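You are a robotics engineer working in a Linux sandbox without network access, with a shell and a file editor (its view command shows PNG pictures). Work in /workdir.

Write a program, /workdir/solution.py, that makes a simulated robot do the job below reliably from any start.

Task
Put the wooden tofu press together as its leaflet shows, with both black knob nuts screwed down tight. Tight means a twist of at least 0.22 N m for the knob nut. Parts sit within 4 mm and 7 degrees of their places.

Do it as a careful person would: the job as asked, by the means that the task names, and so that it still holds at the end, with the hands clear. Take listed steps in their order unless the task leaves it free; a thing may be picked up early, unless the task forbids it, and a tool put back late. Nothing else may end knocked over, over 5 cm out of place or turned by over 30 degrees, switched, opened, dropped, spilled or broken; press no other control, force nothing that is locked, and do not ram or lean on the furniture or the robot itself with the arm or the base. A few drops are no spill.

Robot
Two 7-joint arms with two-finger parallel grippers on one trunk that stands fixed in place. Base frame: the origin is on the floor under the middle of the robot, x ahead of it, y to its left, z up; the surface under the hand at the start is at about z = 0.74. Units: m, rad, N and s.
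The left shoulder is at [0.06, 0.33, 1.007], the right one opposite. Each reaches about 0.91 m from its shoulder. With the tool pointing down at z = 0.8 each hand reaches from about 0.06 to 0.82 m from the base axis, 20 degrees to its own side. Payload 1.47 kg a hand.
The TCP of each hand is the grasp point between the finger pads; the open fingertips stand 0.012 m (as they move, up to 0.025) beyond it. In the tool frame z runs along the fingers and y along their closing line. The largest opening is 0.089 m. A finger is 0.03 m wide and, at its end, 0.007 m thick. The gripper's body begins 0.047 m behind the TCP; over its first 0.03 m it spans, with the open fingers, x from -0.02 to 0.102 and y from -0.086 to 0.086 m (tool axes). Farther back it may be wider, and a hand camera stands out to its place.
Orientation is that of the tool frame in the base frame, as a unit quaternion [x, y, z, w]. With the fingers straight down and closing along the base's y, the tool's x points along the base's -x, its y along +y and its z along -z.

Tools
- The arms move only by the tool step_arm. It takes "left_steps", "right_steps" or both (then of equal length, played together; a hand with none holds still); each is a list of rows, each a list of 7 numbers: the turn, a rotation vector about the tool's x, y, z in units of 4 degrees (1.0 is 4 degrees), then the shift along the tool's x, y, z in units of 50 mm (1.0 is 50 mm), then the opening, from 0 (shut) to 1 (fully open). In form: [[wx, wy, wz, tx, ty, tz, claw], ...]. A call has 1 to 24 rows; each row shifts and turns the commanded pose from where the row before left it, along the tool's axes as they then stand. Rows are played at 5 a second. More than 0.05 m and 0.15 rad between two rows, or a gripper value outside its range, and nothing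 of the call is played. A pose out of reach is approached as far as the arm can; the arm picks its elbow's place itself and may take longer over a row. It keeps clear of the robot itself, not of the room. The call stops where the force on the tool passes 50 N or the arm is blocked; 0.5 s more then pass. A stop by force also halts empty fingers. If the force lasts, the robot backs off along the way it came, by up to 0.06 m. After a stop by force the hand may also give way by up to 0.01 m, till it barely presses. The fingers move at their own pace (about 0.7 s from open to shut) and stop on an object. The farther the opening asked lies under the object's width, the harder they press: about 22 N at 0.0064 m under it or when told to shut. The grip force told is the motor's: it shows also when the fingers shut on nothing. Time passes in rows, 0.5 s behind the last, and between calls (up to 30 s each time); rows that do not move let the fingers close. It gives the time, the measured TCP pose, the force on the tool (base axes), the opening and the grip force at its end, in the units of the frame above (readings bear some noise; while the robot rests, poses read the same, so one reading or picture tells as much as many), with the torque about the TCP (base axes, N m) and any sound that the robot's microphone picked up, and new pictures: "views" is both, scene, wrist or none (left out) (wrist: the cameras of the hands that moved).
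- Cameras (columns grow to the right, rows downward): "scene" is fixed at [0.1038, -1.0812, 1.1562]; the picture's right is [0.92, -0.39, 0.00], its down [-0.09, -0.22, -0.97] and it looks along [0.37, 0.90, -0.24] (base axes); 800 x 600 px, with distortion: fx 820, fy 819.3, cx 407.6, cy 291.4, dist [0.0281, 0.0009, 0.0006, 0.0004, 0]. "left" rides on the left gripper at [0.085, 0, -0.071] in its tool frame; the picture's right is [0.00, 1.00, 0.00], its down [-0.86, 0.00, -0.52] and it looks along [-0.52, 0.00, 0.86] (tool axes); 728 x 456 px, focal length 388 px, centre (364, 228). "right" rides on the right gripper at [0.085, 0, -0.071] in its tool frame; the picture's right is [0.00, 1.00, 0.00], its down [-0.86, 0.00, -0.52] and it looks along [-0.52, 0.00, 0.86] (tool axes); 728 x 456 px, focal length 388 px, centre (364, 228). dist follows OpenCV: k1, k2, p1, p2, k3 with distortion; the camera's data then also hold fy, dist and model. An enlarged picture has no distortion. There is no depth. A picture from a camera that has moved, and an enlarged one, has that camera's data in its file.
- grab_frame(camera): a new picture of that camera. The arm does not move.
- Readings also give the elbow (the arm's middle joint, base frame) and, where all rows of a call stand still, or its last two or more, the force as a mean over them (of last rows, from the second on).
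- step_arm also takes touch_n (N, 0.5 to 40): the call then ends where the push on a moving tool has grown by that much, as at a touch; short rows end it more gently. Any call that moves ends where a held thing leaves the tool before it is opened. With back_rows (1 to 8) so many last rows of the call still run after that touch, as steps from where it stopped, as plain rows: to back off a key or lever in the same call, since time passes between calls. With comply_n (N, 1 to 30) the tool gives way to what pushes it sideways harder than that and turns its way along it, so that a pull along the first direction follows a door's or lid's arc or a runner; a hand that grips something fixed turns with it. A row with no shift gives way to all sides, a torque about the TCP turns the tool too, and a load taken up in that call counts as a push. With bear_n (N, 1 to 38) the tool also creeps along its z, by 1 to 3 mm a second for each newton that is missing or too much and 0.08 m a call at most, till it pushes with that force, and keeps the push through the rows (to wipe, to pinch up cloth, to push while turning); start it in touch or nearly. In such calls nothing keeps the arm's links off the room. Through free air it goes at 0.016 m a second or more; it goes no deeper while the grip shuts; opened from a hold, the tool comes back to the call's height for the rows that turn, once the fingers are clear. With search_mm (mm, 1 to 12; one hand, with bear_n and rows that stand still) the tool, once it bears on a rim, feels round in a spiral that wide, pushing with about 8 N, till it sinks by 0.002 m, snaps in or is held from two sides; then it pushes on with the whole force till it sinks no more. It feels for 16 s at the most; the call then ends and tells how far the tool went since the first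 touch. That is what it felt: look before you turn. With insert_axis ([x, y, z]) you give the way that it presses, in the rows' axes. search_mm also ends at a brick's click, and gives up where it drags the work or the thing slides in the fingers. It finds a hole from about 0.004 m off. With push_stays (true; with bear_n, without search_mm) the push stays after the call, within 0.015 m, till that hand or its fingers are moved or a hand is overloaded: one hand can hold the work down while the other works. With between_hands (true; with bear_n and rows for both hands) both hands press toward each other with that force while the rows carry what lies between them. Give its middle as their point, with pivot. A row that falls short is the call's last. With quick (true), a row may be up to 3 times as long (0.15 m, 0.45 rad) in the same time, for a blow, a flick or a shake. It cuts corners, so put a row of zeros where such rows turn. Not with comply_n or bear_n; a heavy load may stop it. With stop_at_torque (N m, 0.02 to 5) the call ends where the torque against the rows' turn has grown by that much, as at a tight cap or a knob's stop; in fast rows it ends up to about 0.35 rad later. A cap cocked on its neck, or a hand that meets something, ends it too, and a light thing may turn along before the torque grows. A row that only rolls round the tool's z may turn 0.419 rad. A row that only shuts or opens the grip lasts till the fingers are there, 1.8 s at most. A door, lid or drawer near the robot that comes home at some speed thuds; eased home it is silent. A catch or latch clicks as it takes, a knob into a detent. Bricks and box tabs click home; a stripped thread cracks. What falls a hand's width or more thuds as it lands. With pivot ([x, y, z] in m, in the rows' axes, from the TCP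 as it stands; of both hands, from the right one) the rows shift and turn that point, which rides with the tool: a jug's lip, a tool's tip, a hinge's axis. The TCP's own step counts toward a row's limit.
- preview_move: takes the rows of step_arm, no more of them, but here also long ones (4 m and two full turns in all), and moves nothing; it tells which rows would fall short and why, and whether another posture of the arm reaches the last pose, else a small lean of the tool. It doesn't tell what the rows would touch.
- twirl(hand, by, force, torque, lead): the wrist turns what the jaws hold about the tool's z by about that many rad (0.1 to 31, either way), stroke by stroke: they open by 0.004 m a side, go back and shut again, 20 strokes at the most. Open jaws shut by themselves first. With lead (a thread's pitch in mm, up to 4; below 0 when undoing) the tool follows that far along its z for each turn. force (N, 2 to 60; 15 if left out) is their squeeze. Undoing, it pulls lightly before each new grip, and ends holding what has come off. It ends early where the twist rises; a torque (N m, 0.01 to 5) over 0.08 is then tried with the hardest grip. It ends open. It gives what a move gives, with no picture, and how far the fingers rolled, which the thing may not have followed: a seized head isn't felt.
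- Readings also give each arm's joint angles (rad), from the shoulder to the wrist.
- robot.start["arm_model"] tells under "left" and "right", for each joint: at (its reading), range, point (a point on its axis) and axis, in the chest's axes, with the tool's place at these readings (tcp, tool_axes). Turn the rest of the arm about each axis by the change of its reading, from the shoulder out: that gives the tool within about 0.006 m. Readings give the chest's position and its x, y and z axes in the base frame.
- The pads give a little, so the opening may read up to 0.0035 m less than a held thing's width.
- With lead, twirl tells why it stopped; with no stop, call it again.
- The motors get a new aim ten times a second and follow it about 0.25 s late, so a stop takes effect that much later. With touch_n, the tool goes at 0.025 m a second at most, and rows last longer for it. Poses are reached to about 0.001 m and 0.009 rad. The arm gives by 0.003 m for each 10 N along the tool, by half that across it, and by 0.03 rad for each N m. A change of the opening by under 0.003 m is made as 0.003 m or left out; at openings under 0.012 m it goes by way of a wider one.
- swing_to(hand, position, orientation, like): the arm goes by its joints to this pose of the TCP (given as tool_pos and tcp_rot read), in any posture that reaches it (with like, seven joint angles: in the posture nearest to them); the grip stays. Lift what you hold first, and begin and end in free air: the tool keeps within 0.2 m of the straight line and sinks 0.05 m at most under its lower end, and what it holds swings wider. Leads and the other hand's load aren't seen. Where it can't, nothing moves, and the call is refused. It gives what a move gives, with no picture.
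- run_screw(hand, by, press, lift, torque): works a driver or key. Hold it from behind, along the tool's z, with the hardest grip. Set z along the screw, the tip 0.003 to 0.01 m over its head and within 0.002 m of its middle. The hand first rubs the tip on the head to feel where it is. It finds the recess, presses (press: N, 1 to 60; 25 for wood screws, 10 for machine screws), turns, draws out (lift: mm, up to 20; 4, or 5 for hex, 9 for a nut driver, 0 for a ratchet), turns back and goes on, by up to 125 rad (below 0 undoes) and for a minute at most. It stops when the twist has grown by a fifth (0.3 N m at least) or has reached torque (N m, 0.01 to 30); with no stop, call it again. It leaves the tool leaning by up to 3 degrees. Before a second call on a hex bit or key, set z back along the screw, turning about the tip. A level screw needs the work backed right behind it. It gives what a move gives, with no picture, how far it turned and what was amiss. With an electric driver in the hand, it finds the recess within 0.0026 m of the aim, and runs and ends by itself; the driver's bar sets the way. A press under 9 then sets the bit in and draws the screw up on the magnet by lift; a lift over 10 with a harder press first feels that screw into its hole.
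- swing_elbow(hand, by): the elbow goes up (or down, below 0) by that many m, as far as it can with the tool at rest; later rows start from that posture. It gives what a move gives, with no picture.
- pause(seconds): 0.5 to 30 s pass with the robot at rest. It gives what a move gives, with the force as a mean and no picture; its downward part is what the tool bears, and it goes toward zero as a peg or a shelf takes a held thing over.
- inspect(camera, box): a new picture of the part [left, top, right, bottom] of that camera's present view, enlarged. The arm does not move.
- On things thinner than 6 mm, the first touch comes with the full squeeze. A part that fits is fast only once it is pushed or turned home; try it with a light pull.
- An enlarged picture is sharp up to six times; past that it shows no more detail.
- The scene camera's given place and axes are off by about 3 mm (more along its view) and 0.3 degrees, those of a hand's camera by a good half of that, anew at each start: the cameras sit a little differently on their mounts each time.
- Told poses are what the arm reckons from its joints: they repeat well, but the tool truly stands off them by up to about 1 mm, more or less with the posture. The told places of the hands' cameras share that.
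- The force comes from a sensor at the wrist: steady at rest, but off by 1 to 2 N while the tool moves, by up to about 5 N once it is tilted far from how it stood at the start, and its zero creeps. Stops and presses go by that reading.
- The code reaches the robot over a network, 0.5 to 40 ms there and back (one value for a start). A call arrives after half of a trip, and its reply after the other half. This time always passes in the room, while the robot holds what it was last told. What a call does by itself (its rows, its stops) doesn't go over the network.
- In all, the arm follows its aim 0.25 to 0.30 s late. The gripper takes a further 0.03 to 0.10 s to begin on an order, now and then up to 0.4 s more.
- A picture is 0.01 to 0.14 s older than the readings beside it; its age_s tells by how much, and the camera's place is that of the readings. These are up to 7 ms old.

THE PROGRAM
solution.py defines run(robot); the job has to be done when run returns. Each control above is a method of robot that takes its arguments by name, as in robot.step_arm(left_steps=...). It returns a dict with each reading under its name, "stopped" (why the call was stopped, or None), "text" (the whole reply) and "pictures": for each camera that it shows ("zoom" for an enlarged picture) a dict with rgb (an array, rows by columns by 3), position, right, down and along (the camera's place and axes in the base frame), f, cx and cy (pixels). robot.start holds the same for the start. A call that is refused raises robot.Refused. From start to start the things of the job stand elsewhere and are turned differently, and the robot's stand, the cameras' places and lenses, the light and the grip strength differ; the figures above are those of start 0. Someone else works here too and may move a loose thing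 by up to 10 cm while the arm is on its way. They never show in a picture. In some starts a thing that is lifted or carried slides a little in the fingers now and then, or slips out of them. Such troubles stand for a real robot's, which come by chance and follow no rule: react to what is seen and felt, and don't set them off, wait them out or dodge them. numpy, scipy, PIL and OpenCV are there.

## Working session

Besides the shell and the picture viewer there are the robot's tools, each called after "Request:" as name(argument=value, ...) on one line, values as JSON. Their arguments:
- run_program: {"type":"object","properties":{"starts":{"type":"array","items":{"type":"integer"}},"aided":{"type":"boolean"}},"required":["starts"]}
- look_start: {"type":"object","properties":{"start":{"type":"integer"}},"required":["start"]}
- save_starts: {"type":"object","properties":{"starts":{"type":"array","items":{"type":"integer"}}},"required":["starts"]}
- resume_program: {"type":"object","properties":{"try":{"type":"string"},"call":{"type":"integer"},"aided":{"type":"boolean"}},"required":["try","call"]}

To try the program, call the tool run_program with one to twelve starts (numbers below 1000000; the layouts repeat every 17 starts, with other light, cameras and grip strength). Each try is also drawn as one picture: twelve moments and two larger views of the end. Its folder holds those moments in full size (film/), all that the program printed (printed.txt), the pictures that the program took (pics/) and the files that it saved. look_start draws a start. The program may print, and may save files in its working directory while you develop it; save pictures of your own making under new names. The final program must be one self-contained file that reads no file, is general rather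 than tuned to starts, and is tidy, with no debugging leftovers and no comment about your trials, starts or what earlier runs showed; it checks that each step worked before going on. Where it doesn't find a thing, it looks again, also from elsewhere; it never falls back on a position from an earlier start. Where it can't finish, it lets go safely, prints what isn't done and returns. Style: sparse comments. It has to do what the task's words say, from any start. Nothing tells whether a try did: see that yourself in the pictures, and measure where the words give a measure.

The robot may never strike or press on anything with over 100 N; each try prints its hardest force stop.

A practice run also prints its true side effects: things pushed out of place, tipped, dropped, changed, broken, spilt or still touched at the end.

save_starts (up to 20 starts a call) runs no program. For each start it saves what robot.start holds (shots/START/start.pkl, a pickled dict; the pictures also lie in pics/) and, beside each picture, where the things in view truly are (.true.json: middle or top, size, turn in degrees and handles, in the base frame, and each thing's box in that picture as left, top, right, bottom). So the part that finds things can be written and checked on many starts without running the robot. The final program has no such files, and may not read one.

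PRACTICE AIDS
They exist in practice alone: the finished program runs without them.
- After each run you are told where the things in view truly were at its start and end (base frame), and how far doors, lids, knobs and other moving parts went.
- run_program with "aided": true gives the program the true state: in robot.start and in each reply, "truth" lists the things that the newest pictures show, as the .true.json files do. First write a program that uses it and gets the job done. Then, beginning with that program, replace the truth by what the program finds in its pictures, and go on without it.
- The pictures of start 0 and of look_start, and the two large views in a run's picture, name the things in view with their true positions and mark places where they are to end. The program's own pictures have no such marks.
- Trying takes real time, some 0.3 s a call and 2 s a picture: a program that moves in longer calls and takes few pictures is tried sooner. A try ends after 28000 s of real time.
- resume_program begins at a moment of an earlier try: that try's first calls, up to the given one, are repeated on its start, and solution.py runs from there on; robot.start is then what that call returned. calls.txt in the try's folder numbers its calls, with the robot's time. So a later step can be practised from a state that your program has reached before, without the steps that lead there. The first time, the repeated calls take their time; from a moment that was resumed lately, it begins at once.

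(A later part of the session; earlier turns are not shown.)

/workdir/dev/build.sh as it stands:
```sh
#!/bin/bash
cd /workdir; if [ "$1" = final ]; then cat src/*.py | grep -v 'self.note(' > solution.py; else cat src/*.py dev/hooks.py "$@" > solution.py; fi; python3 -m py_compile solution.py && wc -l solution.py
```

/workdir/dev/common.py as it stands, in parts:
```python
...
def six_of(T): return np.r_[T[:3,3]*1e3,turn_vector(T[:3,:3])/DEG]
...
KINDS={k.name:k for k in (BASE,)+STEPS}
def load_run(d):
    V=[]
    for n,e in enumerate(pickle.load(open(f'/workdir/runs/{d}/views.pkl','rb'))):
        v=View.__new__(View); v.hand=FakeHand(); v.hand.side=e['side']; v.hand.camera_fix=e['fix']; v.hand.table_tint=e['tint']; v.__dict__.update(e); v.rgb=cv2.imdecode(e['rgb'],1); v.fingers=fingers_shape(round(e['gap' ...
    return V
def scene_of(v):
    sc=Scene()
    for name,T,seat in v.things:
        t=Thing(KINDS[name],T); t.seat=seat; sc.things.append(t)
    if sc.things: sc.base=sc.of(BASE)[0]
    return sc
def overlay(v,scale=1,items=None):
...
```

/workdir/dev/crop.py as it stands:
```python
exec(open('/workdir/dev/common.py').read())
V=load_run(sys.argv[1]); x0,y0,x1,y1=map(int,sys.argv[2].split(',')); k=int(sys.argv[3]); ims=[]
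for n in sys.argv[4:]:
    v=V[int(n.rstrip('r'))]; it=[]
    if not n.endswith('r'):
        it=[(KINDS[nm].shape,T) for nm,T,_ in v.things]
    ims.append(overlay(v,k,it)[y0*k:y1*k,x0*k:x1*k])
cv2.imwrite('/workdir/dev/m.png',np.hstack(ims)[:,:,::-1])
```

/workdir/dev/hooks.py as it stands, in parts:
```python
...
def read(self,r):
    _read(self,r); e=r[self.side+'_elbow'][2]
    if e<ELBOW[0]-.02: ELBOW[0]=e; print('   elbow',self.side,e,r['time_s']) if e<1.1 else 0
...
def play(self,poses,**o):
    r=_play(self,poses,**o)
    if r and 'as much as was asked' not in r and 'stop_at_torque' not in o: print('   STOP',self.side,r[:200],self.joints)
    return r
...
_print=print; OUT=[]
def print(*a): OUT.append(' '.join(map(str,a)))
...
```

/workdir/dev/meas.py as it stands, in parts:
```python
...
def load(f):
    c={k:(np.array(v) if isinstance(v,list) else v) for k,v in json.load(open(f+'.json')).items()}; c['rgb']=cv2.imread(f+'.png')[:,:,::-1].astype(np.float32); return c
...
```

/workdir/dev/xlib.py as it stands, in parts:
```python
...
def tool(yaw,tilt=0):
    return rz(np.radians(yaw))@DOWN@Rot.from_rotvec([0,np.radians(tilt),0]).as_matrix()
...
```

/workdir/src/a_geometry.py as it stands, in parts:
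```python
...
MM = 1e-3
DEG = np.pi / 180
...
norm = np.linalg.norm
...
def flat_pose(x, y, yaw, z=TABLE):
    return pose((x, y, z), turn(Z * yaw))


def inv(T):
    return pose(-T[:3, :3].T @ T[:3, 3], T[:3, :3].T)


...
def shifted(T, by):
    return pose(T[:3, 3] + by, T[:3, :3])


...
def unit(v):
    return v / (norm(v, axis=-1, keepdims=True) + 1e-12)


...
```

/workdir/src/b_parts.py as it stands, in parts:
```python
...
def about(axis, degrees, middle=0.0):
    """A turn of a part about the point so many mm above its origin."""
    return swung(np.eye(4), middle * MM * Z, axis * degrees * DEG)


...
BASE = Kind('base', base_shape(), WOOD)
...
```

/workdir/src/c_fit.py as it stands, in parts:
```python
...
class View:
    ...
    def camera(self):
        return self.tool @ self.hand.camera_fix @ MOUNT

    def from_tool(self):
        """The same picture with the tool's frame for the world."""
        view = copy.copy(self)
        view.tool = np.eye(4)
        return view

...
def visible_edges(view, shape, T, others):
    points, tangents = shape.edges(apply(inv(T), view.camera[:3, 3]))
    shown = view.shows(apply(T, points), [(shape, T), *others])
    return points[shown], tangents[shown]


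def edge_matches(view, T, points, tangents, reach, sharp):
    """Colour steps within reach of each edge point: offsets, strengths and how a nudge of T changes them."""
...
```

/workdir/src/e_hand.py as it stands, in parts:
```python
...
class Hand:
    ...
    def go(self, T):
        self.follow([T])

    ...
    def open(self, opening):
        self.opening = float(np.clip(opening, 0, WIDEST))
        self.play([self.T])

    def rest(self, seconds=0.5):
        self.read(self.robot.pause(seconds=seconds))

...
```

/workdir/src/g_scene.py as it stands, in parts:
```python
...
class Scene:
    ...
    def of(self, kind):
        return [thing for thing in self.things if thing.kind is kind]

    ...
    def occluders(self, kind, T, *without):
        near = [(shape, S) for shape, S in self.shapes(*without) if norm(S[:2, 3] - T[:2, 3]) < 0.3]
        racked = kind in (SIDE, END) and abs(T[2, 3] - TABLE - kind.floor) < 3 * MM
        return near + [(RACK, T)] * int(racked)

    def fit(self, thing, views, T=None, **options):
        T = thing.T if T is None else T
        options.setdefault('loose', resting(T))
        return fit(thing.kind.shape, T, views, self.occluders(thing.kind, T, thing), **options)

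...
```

View /workdir/dev/m.png

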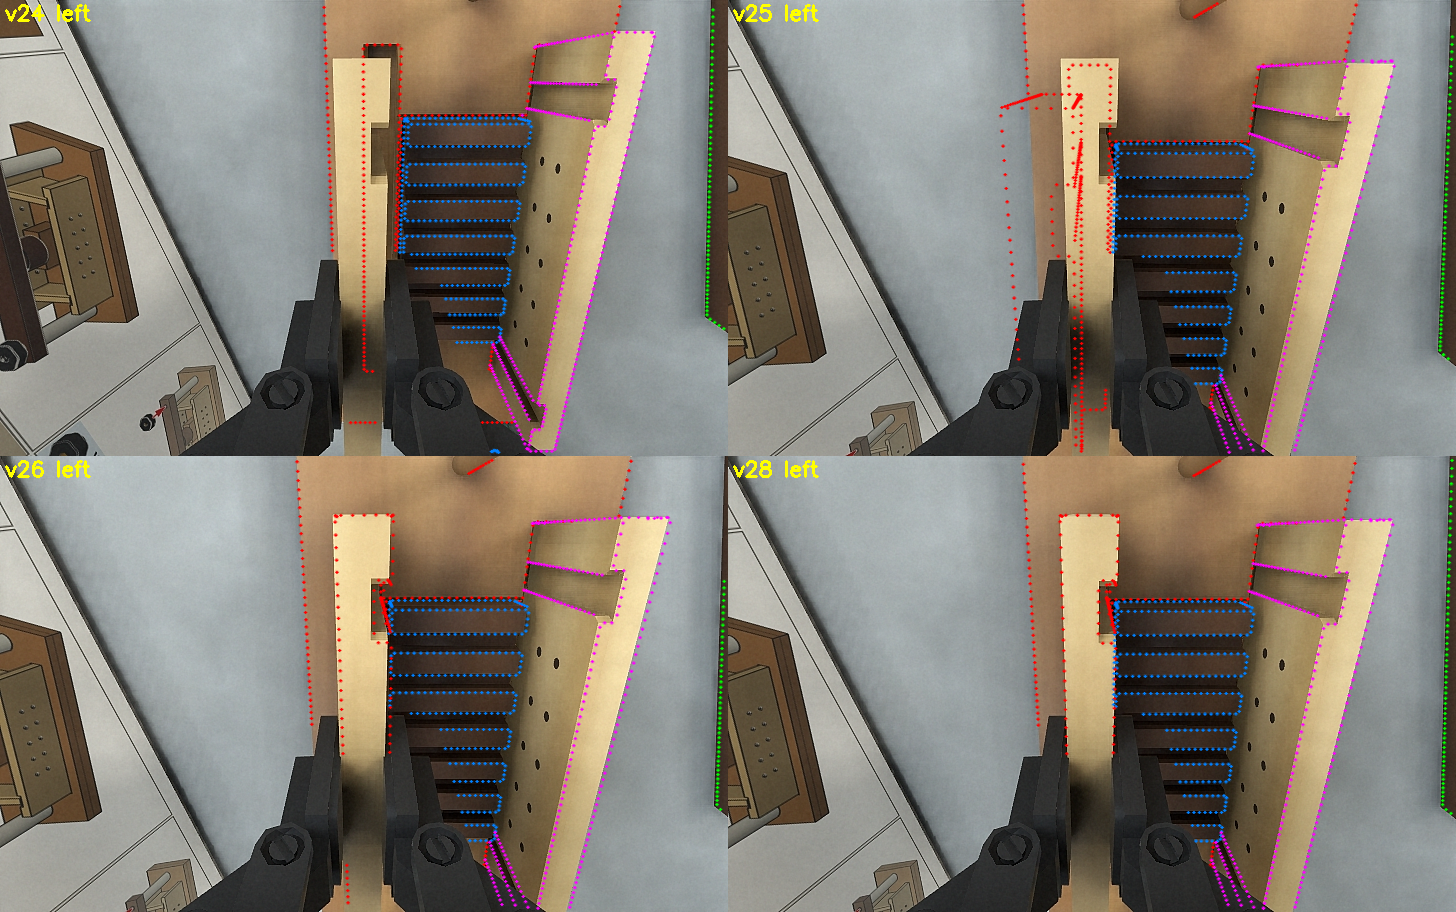

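```bash
cd /workdir && cat > dev/t1.py <<'E'
exec(open('/workdir/dev/common.py').read())
V=load_run('014_start0'); B0=flat_pose(.653,.032,-106*DEG)
for n in (13,14,15,19,20,24,25,26,27,28):
    v=V[n]; sc=scene_of(v)
    if v.load:
        t=min(sc.of(KINDS[v.load[0]]),key=lambda t:(t.seat is not None,norm(t.T[:3,3]-v.tool[:3,3])if 0 else 0)); 
        for t in sc.of(KINDS[v.load[0]]):
            if t.seat is None and (n>21 or abs(t.T[0,3]-.721)>.01): t.T=v.tool@inv(v.load[1]); break
    f=sc.fit(sc.base,[v],loose=(0.01, 0.01, 0.003, 0.004, 0.004, 0.1),scan=2); T=f.T
    if T[:3,0]@B0[:3,0]<0: T=T@about(Z,180)
    print(n,round(f.score,2),f.seen,six_of(inv(B0)@T))
for n in (23,24,26,27):
    v=V[n]; name,G=v.load; k=KINDS[name]; H=inv(G)
    f=fit(k.shape,H,[v.from_tool()],(),(5*MM,MM,5*MM,.004,.08,.004),(1.2,),scan=4); print(n,f'{f.score:.2f} {six_of(inv(H)@f.T)[[0,1,2,4]]}')
E
python3 dev/t1.py;  python3 dev/crop.py 014_start0 320,40,410,270 4 23r 24r 26r 27r
```

```text
13 0.0 0 [ 0.36 -0.43  0.    0.    0.   -0.2 ]
14 0.93 219 [-0.12 -0.71 -0.02  0.13 -0.07 -0.23]
15 0.96 194 [ 0.23 -0.67 -0.11 -0.03 -0.09 -0.22]
19 0.91 288 [-0.02 -0.83  0.09 -0.07  0.01 -0.17]
20 0.93 229 [-0.06 -0.5  -0.06 -0.22  0.04 -0.14]
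24 0.92 157 [ 0.53 -0.84  0.08 -0.01 -0.01 -0.07]
25 0.92 100 [ 0.31 -0.83 -0.08  0.09 -0.02 -0.18]
26 0.93 106 [ 0.51 -0.69 -0.33  0.09 -0.03 -0.13]
27 0.91 103 [ 0.19 -0.82  0.06  0.07 -0.   -0.21]
28 0.87 105 [ 0.23 -0.8   0.09  0.09 -0.04 -0.21]
23 0.97 [ 0.56  0.03 -0.78 -0.36]
24 0.96 [ 0.53  0.   -2.13  0.32]
26 0.99 [ 0.74  0.06 -2.15  0.16]
27 0.98 [-0.08  0.01 -1.62  1.12]
```

View /workdir/dev/m.png

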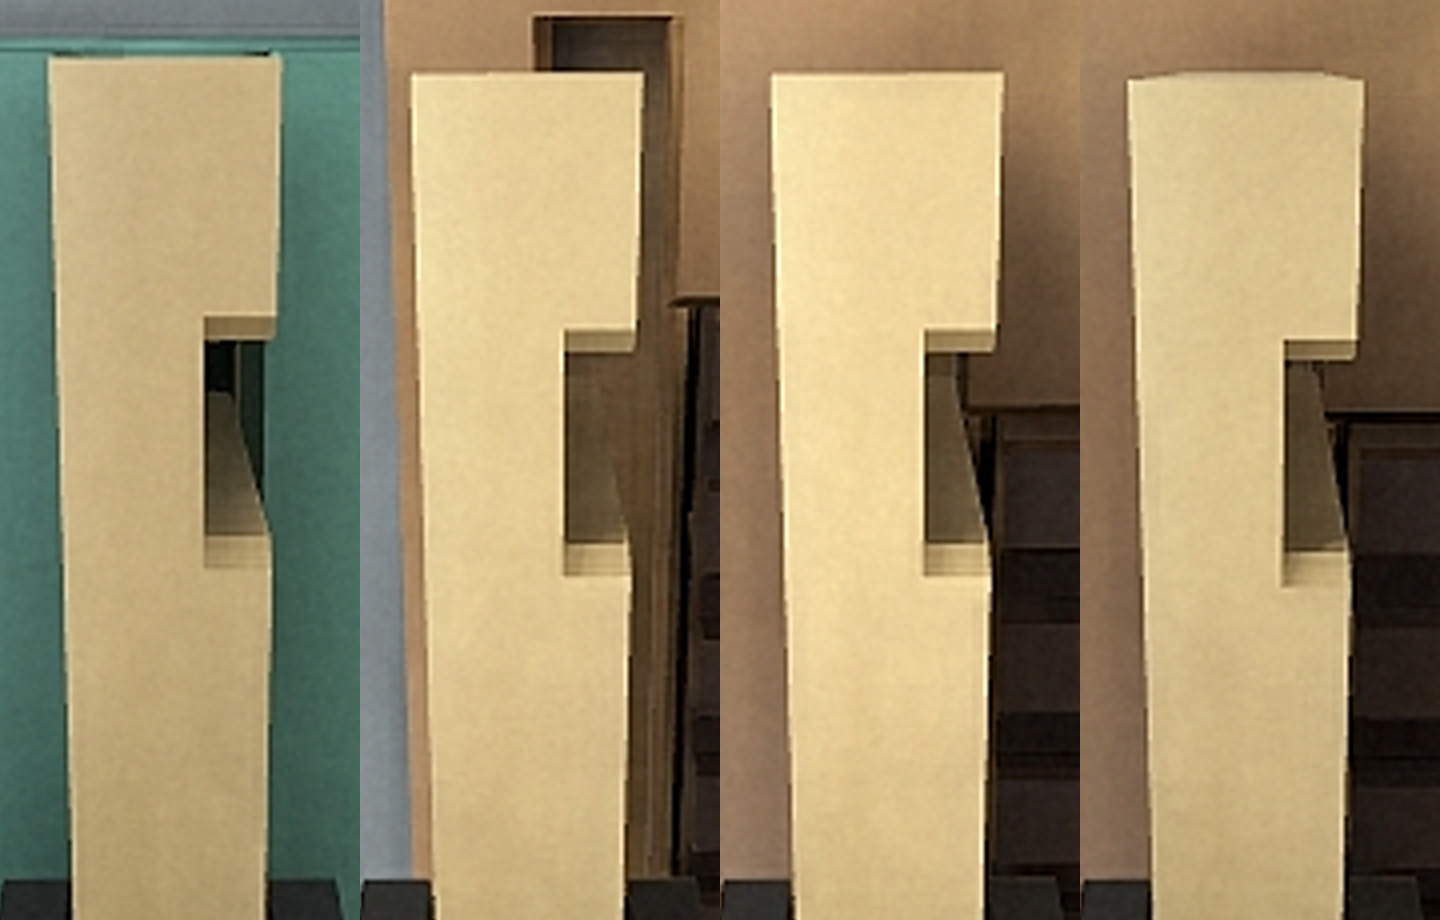

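```bash
cd /workdir && ls runs/013_start0/pics | grep -v zoom | grep png | tr '\n' ' ' | sed 's/.png//g; s/_left/L/g; s/_right/R/g'; echo; sed -n 160,180p runs/013_start0/calls.txt | tr '\n' ';'
cat > dev/x.py <<'E'
def run(robot):
    side='left'; h=Hand(robot,side); h.opening=0; h.rest(); T0=h.T; f0,t0=h.force,h.torque
    ax=unit(T0[:3,0]*(1,1,0)); ay=T0[:3,1]
    for dx,dy in OFFS:
        o=(dx*ax+dy*ay)*MM; h.go(shifted(T0,o)); h.rest(); f0,t0=h.force,h.torque; S=h.T
        zs=np.r_[2,4,6,np.arange(7,14,.5),15,16,17,18]*MM
        r=h.play([shifted(T0,o-z*Z) for z in zs],touch_n=2.5)
        _print((dx,dy),'at',(S[:3,3]-T0[:3,3])@np.c_[ax,ay]*1e3,'sank',round((T0[2,3]-h.T[2,3])*1e3,1),bool(r),h.force-f0,h.torque-t0,end='')
        if r:
            for k in range(2):
                h.play([shifted(h.T,-MM*Z)]*3); df,dt=h.force-f0,h.torque-t0
                _print(' |',round((T0[2,3]-h.T[2,3])*1e3,1),df@np.c_[ax,ay,Z],'lever',np.cross(Z,dt)@np.c_[ax,ay]/max(df[2],.1)*1e3,end='')
        _print()
        h.go(shifted(h.T,(T0[2,3]-h.T[2,3])*Z))
    _print(r)
OFFS=[(0,0),(1,0),(-1,0),(2,0),(-2,0),(3,0),(-3,0),(0,1),(0,-2),(0,3),(0,0)]
E
dev/build.sh dev/x.py
```

```text
000L 000R 000_scene 010L 015L 028R 034R 042R 048R 054R 060R 070L 076L 082L 088L 094L 100L 110L 113L 116L 123L 129L 134L 146L 149L 152L 158L 165L 170L 180L 183L 186L 193L 198L 204L 213L 217L 220L 228L 233L 238L 248L 251L 254L 261L 270R 275R 285R 288R 294R 300R 305R 314R 318R 321R 327R 333R 338R 347R 350R 358R 368L 373L 383L 386L 389L 397L 402L 407L 417L 421L 424L 428L 431L 434L 440L 449R 
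160 230.3 s step_arm;161 233.4 s step_arm;162 234.8 s step_arm;163 236.4 s step_arm;164 237.4 s pause;165 237.5 s grab_frame;166 242.2 s step_arm;167 244.9 s step_arm;168 245.7 s step_arm;169 246.7 s pause;170 246.8 s grab_frame;171 247.6 s step_arm;172 250.4 s step_arm;173 251.3 s step_arm;174 252.4 s pause;175 252.4 s grab_frame;176 252.4 s inspect;177 252.5 s inspect;178 252.5 s inspect;179 254.1 s step_arm;180 255.1 s step_arm;1495 solution.py
```

```bash
cd /workdir && grep grab runs/013_start0/calls.txt | awk '{printf "v%d:%s ", NR-1, $1}'; echo; head -3 runs/013_start0/calls.txt;  sed -n 188,196p runs/013_start0/calls.txt | tr '\n' ';'
```

```text
v0:8 v1:13 v2:22 v3:27 v4:33 v5:38 v6:43 v7:48 v8:56 v9:61 v10:66 v11:71 v12:76 v13:81 v14:90 v15:93 v16:96 v17:102 v18:107 v19:112 v20:122 v21:125 v22:128 v23:133 v24:139 v25:144 v26:153 v27:156 v28:159 v29:165 v30:170 v31:175 v32:184 v33:187 v34:190 v35:197 v36:202 v37:207 v38:216 v39:219 v40:222 v41:228 v42:236 v43:241 v44:250 v45:253 v46:259 v47:264 v48:269 v49:278 v50:281 v51:284 v52:290 v53:295 v54:300 v55:309 v56:312 v57:319 v58:328 v59:333 v60:342 v61:345 v62:348 v63:355 v64:360 v65:365 v66:375 v67:378 v68:381 v69:385 v70:388 v71:391 v72:397 v73:405 
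1 0.8 s step_arm
2 1.8 s step_arm
3 2.6 s step_arm
188 262.5 s step_arm;189 263.5 s pause;190 263.5 s grab_frame;191 264.4 s step_arm;192 269.7 s step_arm;193 272.4 s step_arm;194 273.4 s step_arm;195 274.9 s step_arm;196 276.0 s pause;
```

Request:
resume_program(try="013_start0", call=160)

```text
start 0: the program ran to its end; ended at 328 s after 63 calls; force stops 0; side effects: tp side1 is still touched; picture: runs/015_start0/film.png
truly, at the start (base frame, m): tofu press base middle [0.653, 0.032, 0.811], turned -106.0 degrees; ribbed drain board middle [0.516, 0.245, 0.749], turned 66.0 degrees; grooved side board middle [0.676, 0.3, 0.779], turned -70.0 degrees; end board middle [0.647, 0.237, 0.774], turned -70.0 degrees; grooved side board middle [0.721, 0.316, 0.779], turned -70.0 degrees; end board middle [0.614, 0.331, 0.774], turned -70.0 degrees; pressing lid middle [0.472, -0.18, 0.767], turned -95.0 degrees; round pressing block middle [0.476, -0.294, 0.753], turned 168.0 degrees; stop sleeve middle [0.618, -0.157, 0.79], turned 101.0 degrees; stop sleeve middle [0.629, -0.22, 0.79], turned 101.0 degrees; cross bar middle [0.498, 0.018, 0.749], turned -90.0 degrees; knob nut middle [0.701, -0.196, 0.749], turned 103.0 degrees; knob nut middle [0.541, -0.197, 0.749], turned -5.0 degrees; baked mooncake middle [0.527, -0.395, 0.761], turned -100.0 degrees; green peg stand middle [0.623, -0.188, 0.755], turned -79.0 degrees; cooling board middle [0.572, -0.395, 0.745], turned -90.0 degrees
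truly, at the end (base frame, m): tofu press base middle [0.653, 0.032, 0.811], turned -106.0 degrees; ribbed drain board middle [0.653, 0.031, 0.768], turned 74.0 degrees; grooved side board middle [0.618, 0.041, 0.785], turned 74.0 degrees; end board middle [0.647, 0.237, 0.774], turned -70.0 degrees; grooved side board middle [0.687, 0.02, 0.803], turned -106.0 degrees; end board middle [0.614, 0.331, 0.774], turned -70.0 degrees; pressing lid middle [0.472, -0.18, 0.767], turned -95.0 degrees; round pressing block middle [0.476, -0.294, 0.753], turned 168.0 degrees; stop sleeve middle [0.618, -0.157, 0.79], turned 101.0 degrees; stop sleeve middle [0.629, -0.22, 0.79], turned 101.0 degrees; cross bar middle [0.498, 0.018, 0.749], turned -90.0 degrees; knob nut middle [0.701, -0.196, 0.749], turned 103.0 degrees; knob nut middle [0.541, -0.197, 0.749], turned -5.0 degrees; tofu press leaflet middle [0.896, -0.05, 0.873], turned -91.0 degrees; green peg stand middle [0.623, -0.188, 0.755], turned -79.0 degrees; green drying rack middle [0.676, 0.3, 0.751], turned -70.0 degrees
truly, parts that move: red gift box left front ear turns from 90 (shut) to 0 (open) degrees: -0 at the start, -0 to -0 on the way, -0 at the end; red gift box front wall turns from 90 (shut) to 0 (open) degrees: 0 at the start, 0 to 0 on the way, 0 at the end; red gift box left outer wall turns from 90 (shut) to 0 (open) degrees: -0 at the start, -0 to -0 on the way, -0 at the end
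(0, 0) at [-0.03 -0.1 ] sank 18.8 False [ 0.45 -0.18  0.06] [0.05 0.08 0.  ]
(1, 0) at [ 0.86 -0.25] sank 10.5 True [ 0.24 -0.35  0.46] [0.04 0.02 0.  ] | 10.7 [-0.1  -0.06  1.76] lever [61.73 29.53] | 10.9 [-0.22 -0.12  2.74] lever [50.71 30.98]
(-1, 0) at [-1.02  0.08] sank 15.3 True [-0.74 -0.07  0.21] [ 0.03 -0.12  0.03] | 16.8 [0.34 0.3  0.05] lever [-798.25 -602.8 ] | 17.7 [ 0.4   0.46 -0.09] lever [-1031.05  -327.61]
(2, 0) at [ 1.96 -0.05] sank 10.6 True [0.09 0.05 1.18] [-0.1   0.02  0.01] | 10.8 [-0.56  0.28  2.26] lever [74.15  1.68] | 11.1 [-0.96  0.57  3.75] lever [70.36 13.05]
(-2, 0) at [-1.72  0.18] sank 14.3 True [-0.48 -0.7   0.39] [-0.03  0.05  0.02] | 14.1 [1.92 0.35 0.64] lever [133.39 124.22] | 14.3 [2.38 0.53 1.56] lever [38.85 42.19]
(3, 0) at [ 2.39 -1.11] sank 10.6 True [0.44 0.35 1.37] [-0.12  0.08  0.  ] | 10.8 [-0.89  0.2   2.33] lever [95.56 21.62] | 11.1 [-1.29  0.44  3.87] lever [88.42 17.57]
(-3, 0) at [-2.71 -0.37] sank 10.8 True [ 0.43 -1.    1.02] [ 0.02  0.07 -0.02] | 10.9 [ 2.36 -0.25  2.4 ] lever [-20.56  18.93] | 11.2 [ 2.65 -0.03  3.31] lever [-43.93  22.08]
(0, 1) at [0.76 0.82] sank 18.4 False [ 0.47 -0.22  0.33] [ 0.06  0.02 -0.02]
(0, -2) at [ 0.02 -2.82] sank 13.2 True [-0.83  0.44 -0.13] [-0.05 -0.04  0.07] | 12.8 [-1.74  0.69  0.41] lever [ -44.17 -241.13] | 13.7 [-2.28  1.5   2.4 ] lever [-19.48  -7.4 ]
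(0, 3) at [-1.32  2.98] sank 11.9 True [ 0.24 -0.15  1.63] [ 0.07 -0.18 -0.07] | 11.8 [-1.56 -1.46  2.4 ] lever [-36.27 -80.63] | 12.1 [-1.13 -0.68  4.02] lever [-23.3  -26.95]
(0, 0) at [-0.67  0.19] sank 12.4 True [0.39 0.24 1.03] [0.01 0.02 0.  ] | 12.4 [-1.78  0.19  2.58] lever [ 5.37 18.62] | 12.7 [-2.52  0.45  3.88] lever [21.29 18.01]
stopped in row 18 (left hand): the force on the tool changed by as much as was asked; the commanded pose now lies on the row's line, as far along as the tool got
```

```bash
cd /workdir && cat > dev/t1.py <<'E'
exec(open('/workdir/dev/common.py').read())
V=load_run('013_start0'); Zs=[v for v in V if hasattr(v,'of')]; print(Zs[0].rgb.shape,Zs[0].f)
for n in sorted({v.of for v in Zs}):
    v=V[n]; name,G=v.load; k=KINDS[name]; H=inv(G); out=''
    ax=np.abs(G[:3,1])>.7; loose=np.r_[np.where(ax,MM,5*MM),np.where(ax,.08,.01)]
    for vs in ([v],[z for z in Zs if z.of==n]):
        f=fit(k.shape,H,[u.from_tool() for u in vs],(),loose,(),scan=2.5)
        D=inv(H)@f.T; out+=f' | {f.score:.2f} {six_of(D)}'
    print(n,name[:6],out)
ims=[]
for n in (25,31,37):
    zs=[z for z in Zs if z.of==n]; k=KINDS[V[n].load[0]]
    f=fit(k.shape,inv(V[n].load[1]),[u.from_tool() for u in zs],(),(5*MM,MM,5*MM,.01,.08,.01),(),scan=2.5)
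    ims.append(np.vstack([overlay(z.from_tool(),1,[(k.shape,f.T)])[:,250:480] for z in zs]))
    ims.append(np.vstack([z.rgb[:,250:480] for z in zs]))
cv2.imwrite('/workdir/dev/m.png',np.hstack(ims)[:,:,::-1])
E
python3 dev/t1.py
```

```text
(456, 728, 3) 1165.3
13 drain   | 0.94 [ 0.15  0.2  -0.57 -0.04  0.22 -0.45] | 0.92 [ 0.17  0.2  -0.57 -0.01  0.17 -0.43]
19 side b  | 0.98 [ 0.11  0.15 -0.95  0.06  0.2  -0.02] | 0.97 [ 0.54  0.3  -0.72  0.18 -0.13  0.01]
25 side b  | 0.97 [-0.4   0.25 -0.05  0.32  0.19 -0.16] | 0.93 [-0.37 -0.26 -0.63 -0.16  0.17 -0.12]
31 end bo  | 0.98 [ 0.36  0.01  0.44 -0.01 -0.89 -0.15] | 0.96 [ 0.63  0.03 -1.12 -0.01  0.01 -0.09]
37 end bo  | 0.96 [ 0.41  0.09 -0.19 -0.   -0.08  0.1 ] | 0.92 [-0.5   0.09  1.43 -0.   -0.44  0.01]
43 lid  | 0.90 [0.18 0.04 1.4  0.02 0.03 0.09] | 0.88 [ 0.1  -1.33 -2.14  0.52  0.09  0.1 ]
48 pressi  | 0.95 [0.05 0.23 0.81 0.13 0.06 0.  ] | 0.95 [ 0.12  0.24  0.73  0.17  0.15 -0.  ]
54 sleeve  | 0.92 [-0.01  0.45  0.07  0.19 -0.57  0.  ] | 0.94 [ 0.03  0.46 -0.15  0.21 -0.41 -0.  ]
59 sleeve  | 0.94 [-0.15 -0.24 -0.33 -0.28 -0.23  0.  ] | 0.91 [-0.05 -0.26 -1.   -0.27 -0.06  0.  ]
65 cross   | 0.97 [-0.2   0.18 -0.23  0.02  0.25  0.13] | 0.96 [-0.1   0.02 -0.96  0.03  0.3   0.05]
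```

View /workdir/dev/m.png

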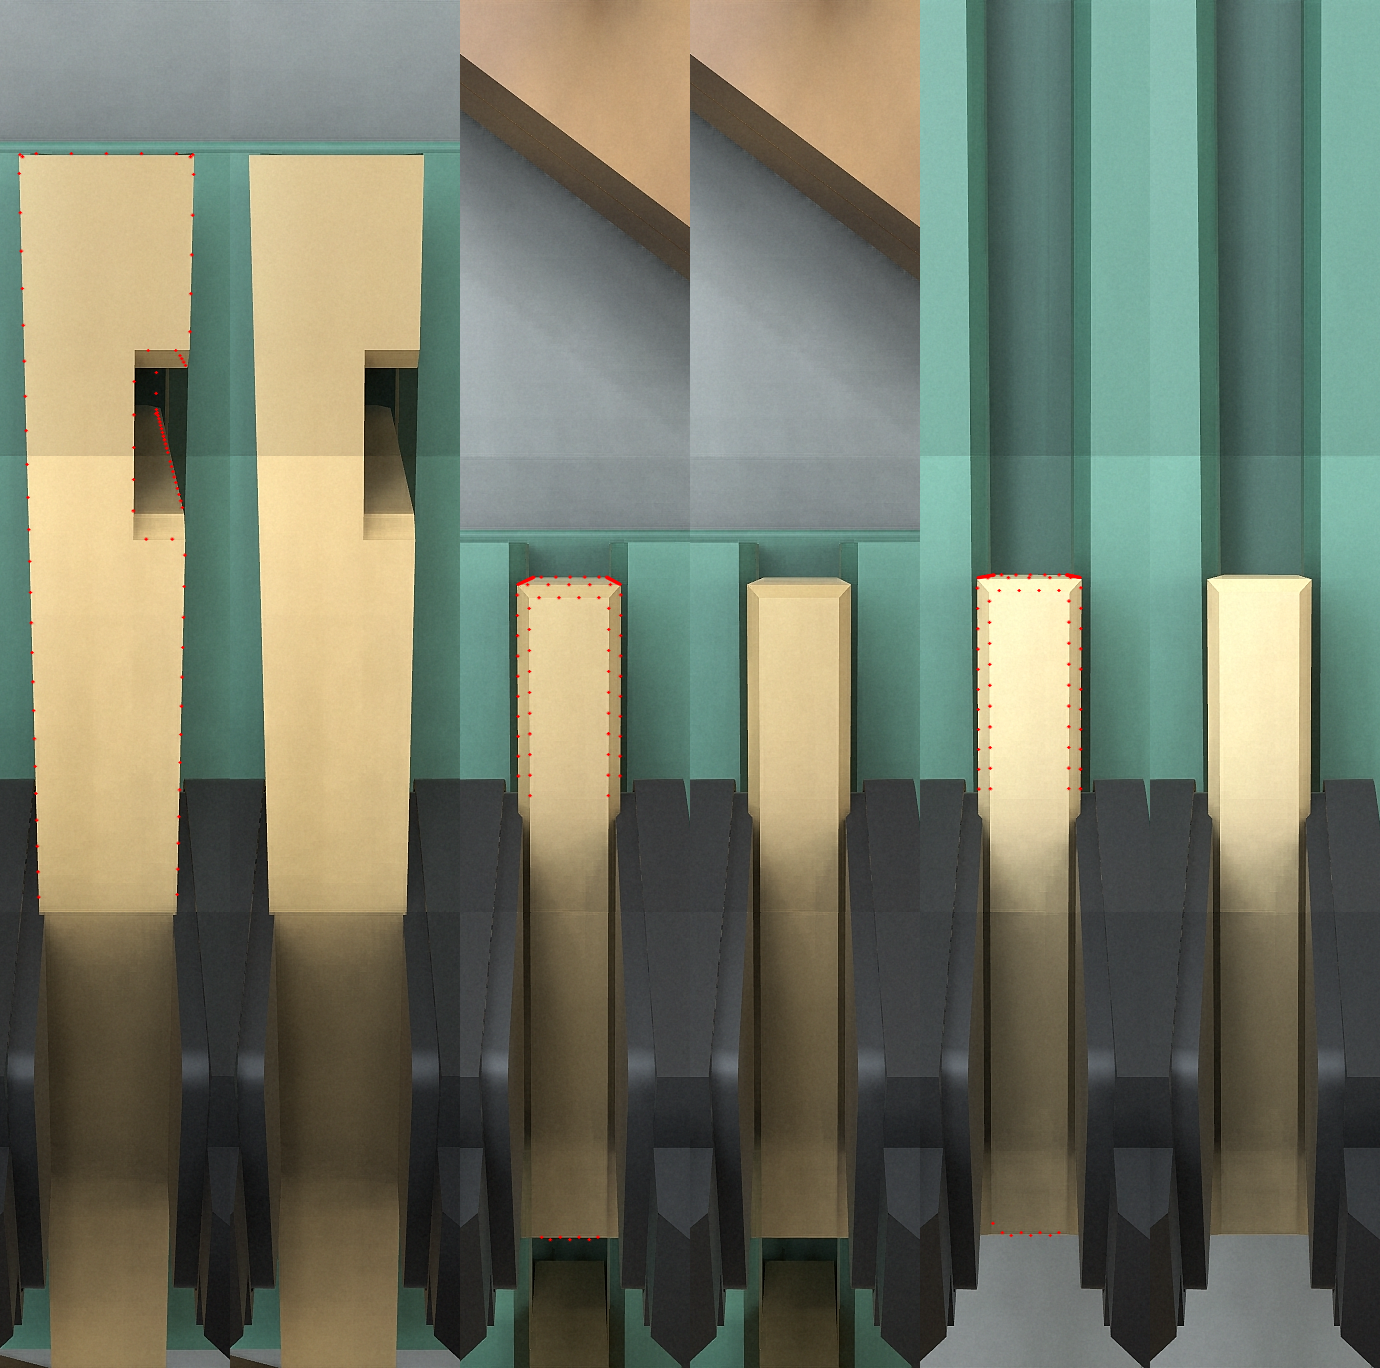

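```bash
cd /workdir && cat > dev/resid.py <<'E'
exec(open('/workdir/dev/common.py').read())
from collections import defaultdict
acc=defaultdict(list)
def collect(name,v,shape,T,others):
    P,Tn=visible_edges(v,shape,T,others)
    ok=(np.abs(Tn[:,2])<.1)&(np.abs(Tn).max(1)>.999); P,Tn=P[ok],Tn[ok]
    for ax in (0,1):
        m=np.abs(Tn[:,1-ax])>.9
        for key in {(round(p[ax]*1e3,1),round(p[2]*1e3,1)) for p in P[m]}:
            mm=m&(np.abs(P[:,ax]*1e3-key[0])<.06)&(np.abs(P[:,2]*1e3-key[1])<.06)
            r=edge_matches(v,T,P[mm],Tn[mm],1.2*MM,True)
            if r is None or len(r[0])<3: continue
            o,s,rates,px=r; j=np.argmax(s*np.exp(-.5*(o/.6e-3)**2),1); i=np.arange(len(o)); good=(s[i,j]>.5)&(np.abs(rates[:,ax])>.7)
            if good.sum()>2: acc[name,'xy'[ax],abs(key[0]),key[1]].append(np.sign(key[0])*np.median((o[i,j]/rates[:,ax])[good])*1e3)
for run in sys.argv[1:]:
  for v in load_run(run):
    if not v.things or hasattr(v,'of'): continue
    sc=scene_of(v)
    for t in sc.things:
        if v.load and (t.kind.name==v.load[0] and t.seat is None or t.kind is not BASE): continue
        if norm(t.middle-v.camera[:3,3])>.3 or t.kind.folds>2: continue
        f=sc.fit(t,[v],loose=(3*MM,3*MM,2*MM,.004,.004,.03),scan=2)
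        if f.score>.85 and f.seen>.25*len(t.kind.shape.points): collect(t.kind.name,v,t.kind.shape,f.T,sc.occluders(t.kind,f.T,t))
for k in sorted(acc):
    if len(acc[k])>3: print(k[0][:6],k[1],k[2],k[3],len(acc[k]),'%.2f sd %.2f'%(np.median(acc[k]),np.std(acc[k])))
E
python3 dev/resid.py 013_start0 014_start0 | paste - - -
```

```text
base x 57.0 23.0 10 0.00 sd 0.07	base x 85.5 23.0 6 -0.02 sd 0.03	base x 125.0 23.0 27 0.00 sd 0.03
base y 27.0 23.0 10 0.09 sd 0.40	base y 28.1 23.0 28 0.03 sd 0.11	base y 44.1 23.0 22 0.05 sd 0.06
base y 60.0 23.0 35 -0.00 sd 0.04	cross  x 121.8 0.2 4 -0.03 sd 0.04	cross  x 121.8 17.8 9 0.02 sd 0.02
cross  y 14.8 0.2 6 -0.02 sd 0.03	cross  y 14.8 17.8 14 0.02 sd 0.01	drain  x 4.6 18.0 18 -0.02 sd 0.03
drain  x 12.1 18.0 18 0.01 sd 0.02	drain  x 21.3 18.0 18 -0.02 sd 0.03	drain  x 28.8 18.0 18 0.01 sd 0.03
drain  x 38.0 18.0 18 -0.01 sd 0.03	drain  x 45.5 18.0 15 0.01 sd 0.02	drain  x 54.7 18.0 18 -0.01 sd 0.03
drain  x 55.5 1.0 6 0.02 sd 0.08	drain  y 25.5 1.0 5 -0.01 sd 0.01	drain  y 25.5 18.0 18 0.03 sd 0.05
end bo x 32.3 52.0 23 0.01 sd 0.23	end bo x 33.5 50.5 23 -0.01 sd 0.18	end bo y 3.8 0.0 5 -0.01 sd 0.02
end bo y 3.8 52.0 25 0.02 sd 0.10	end bo y 5.0 1.5 6 0.00 sd 0.03	end bo y 5.0 50.5 25 0.01 sd 0.04
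side b x 85.0 62.0 23 0.00 sd 0.03	side b y 2.0 62.0 20 -0.00 sd 0.03	side b y 6.0 1.5 7 0.03 sd 0.09
side b y 6.0 62.0 40 0.01 sd 0.01		
```

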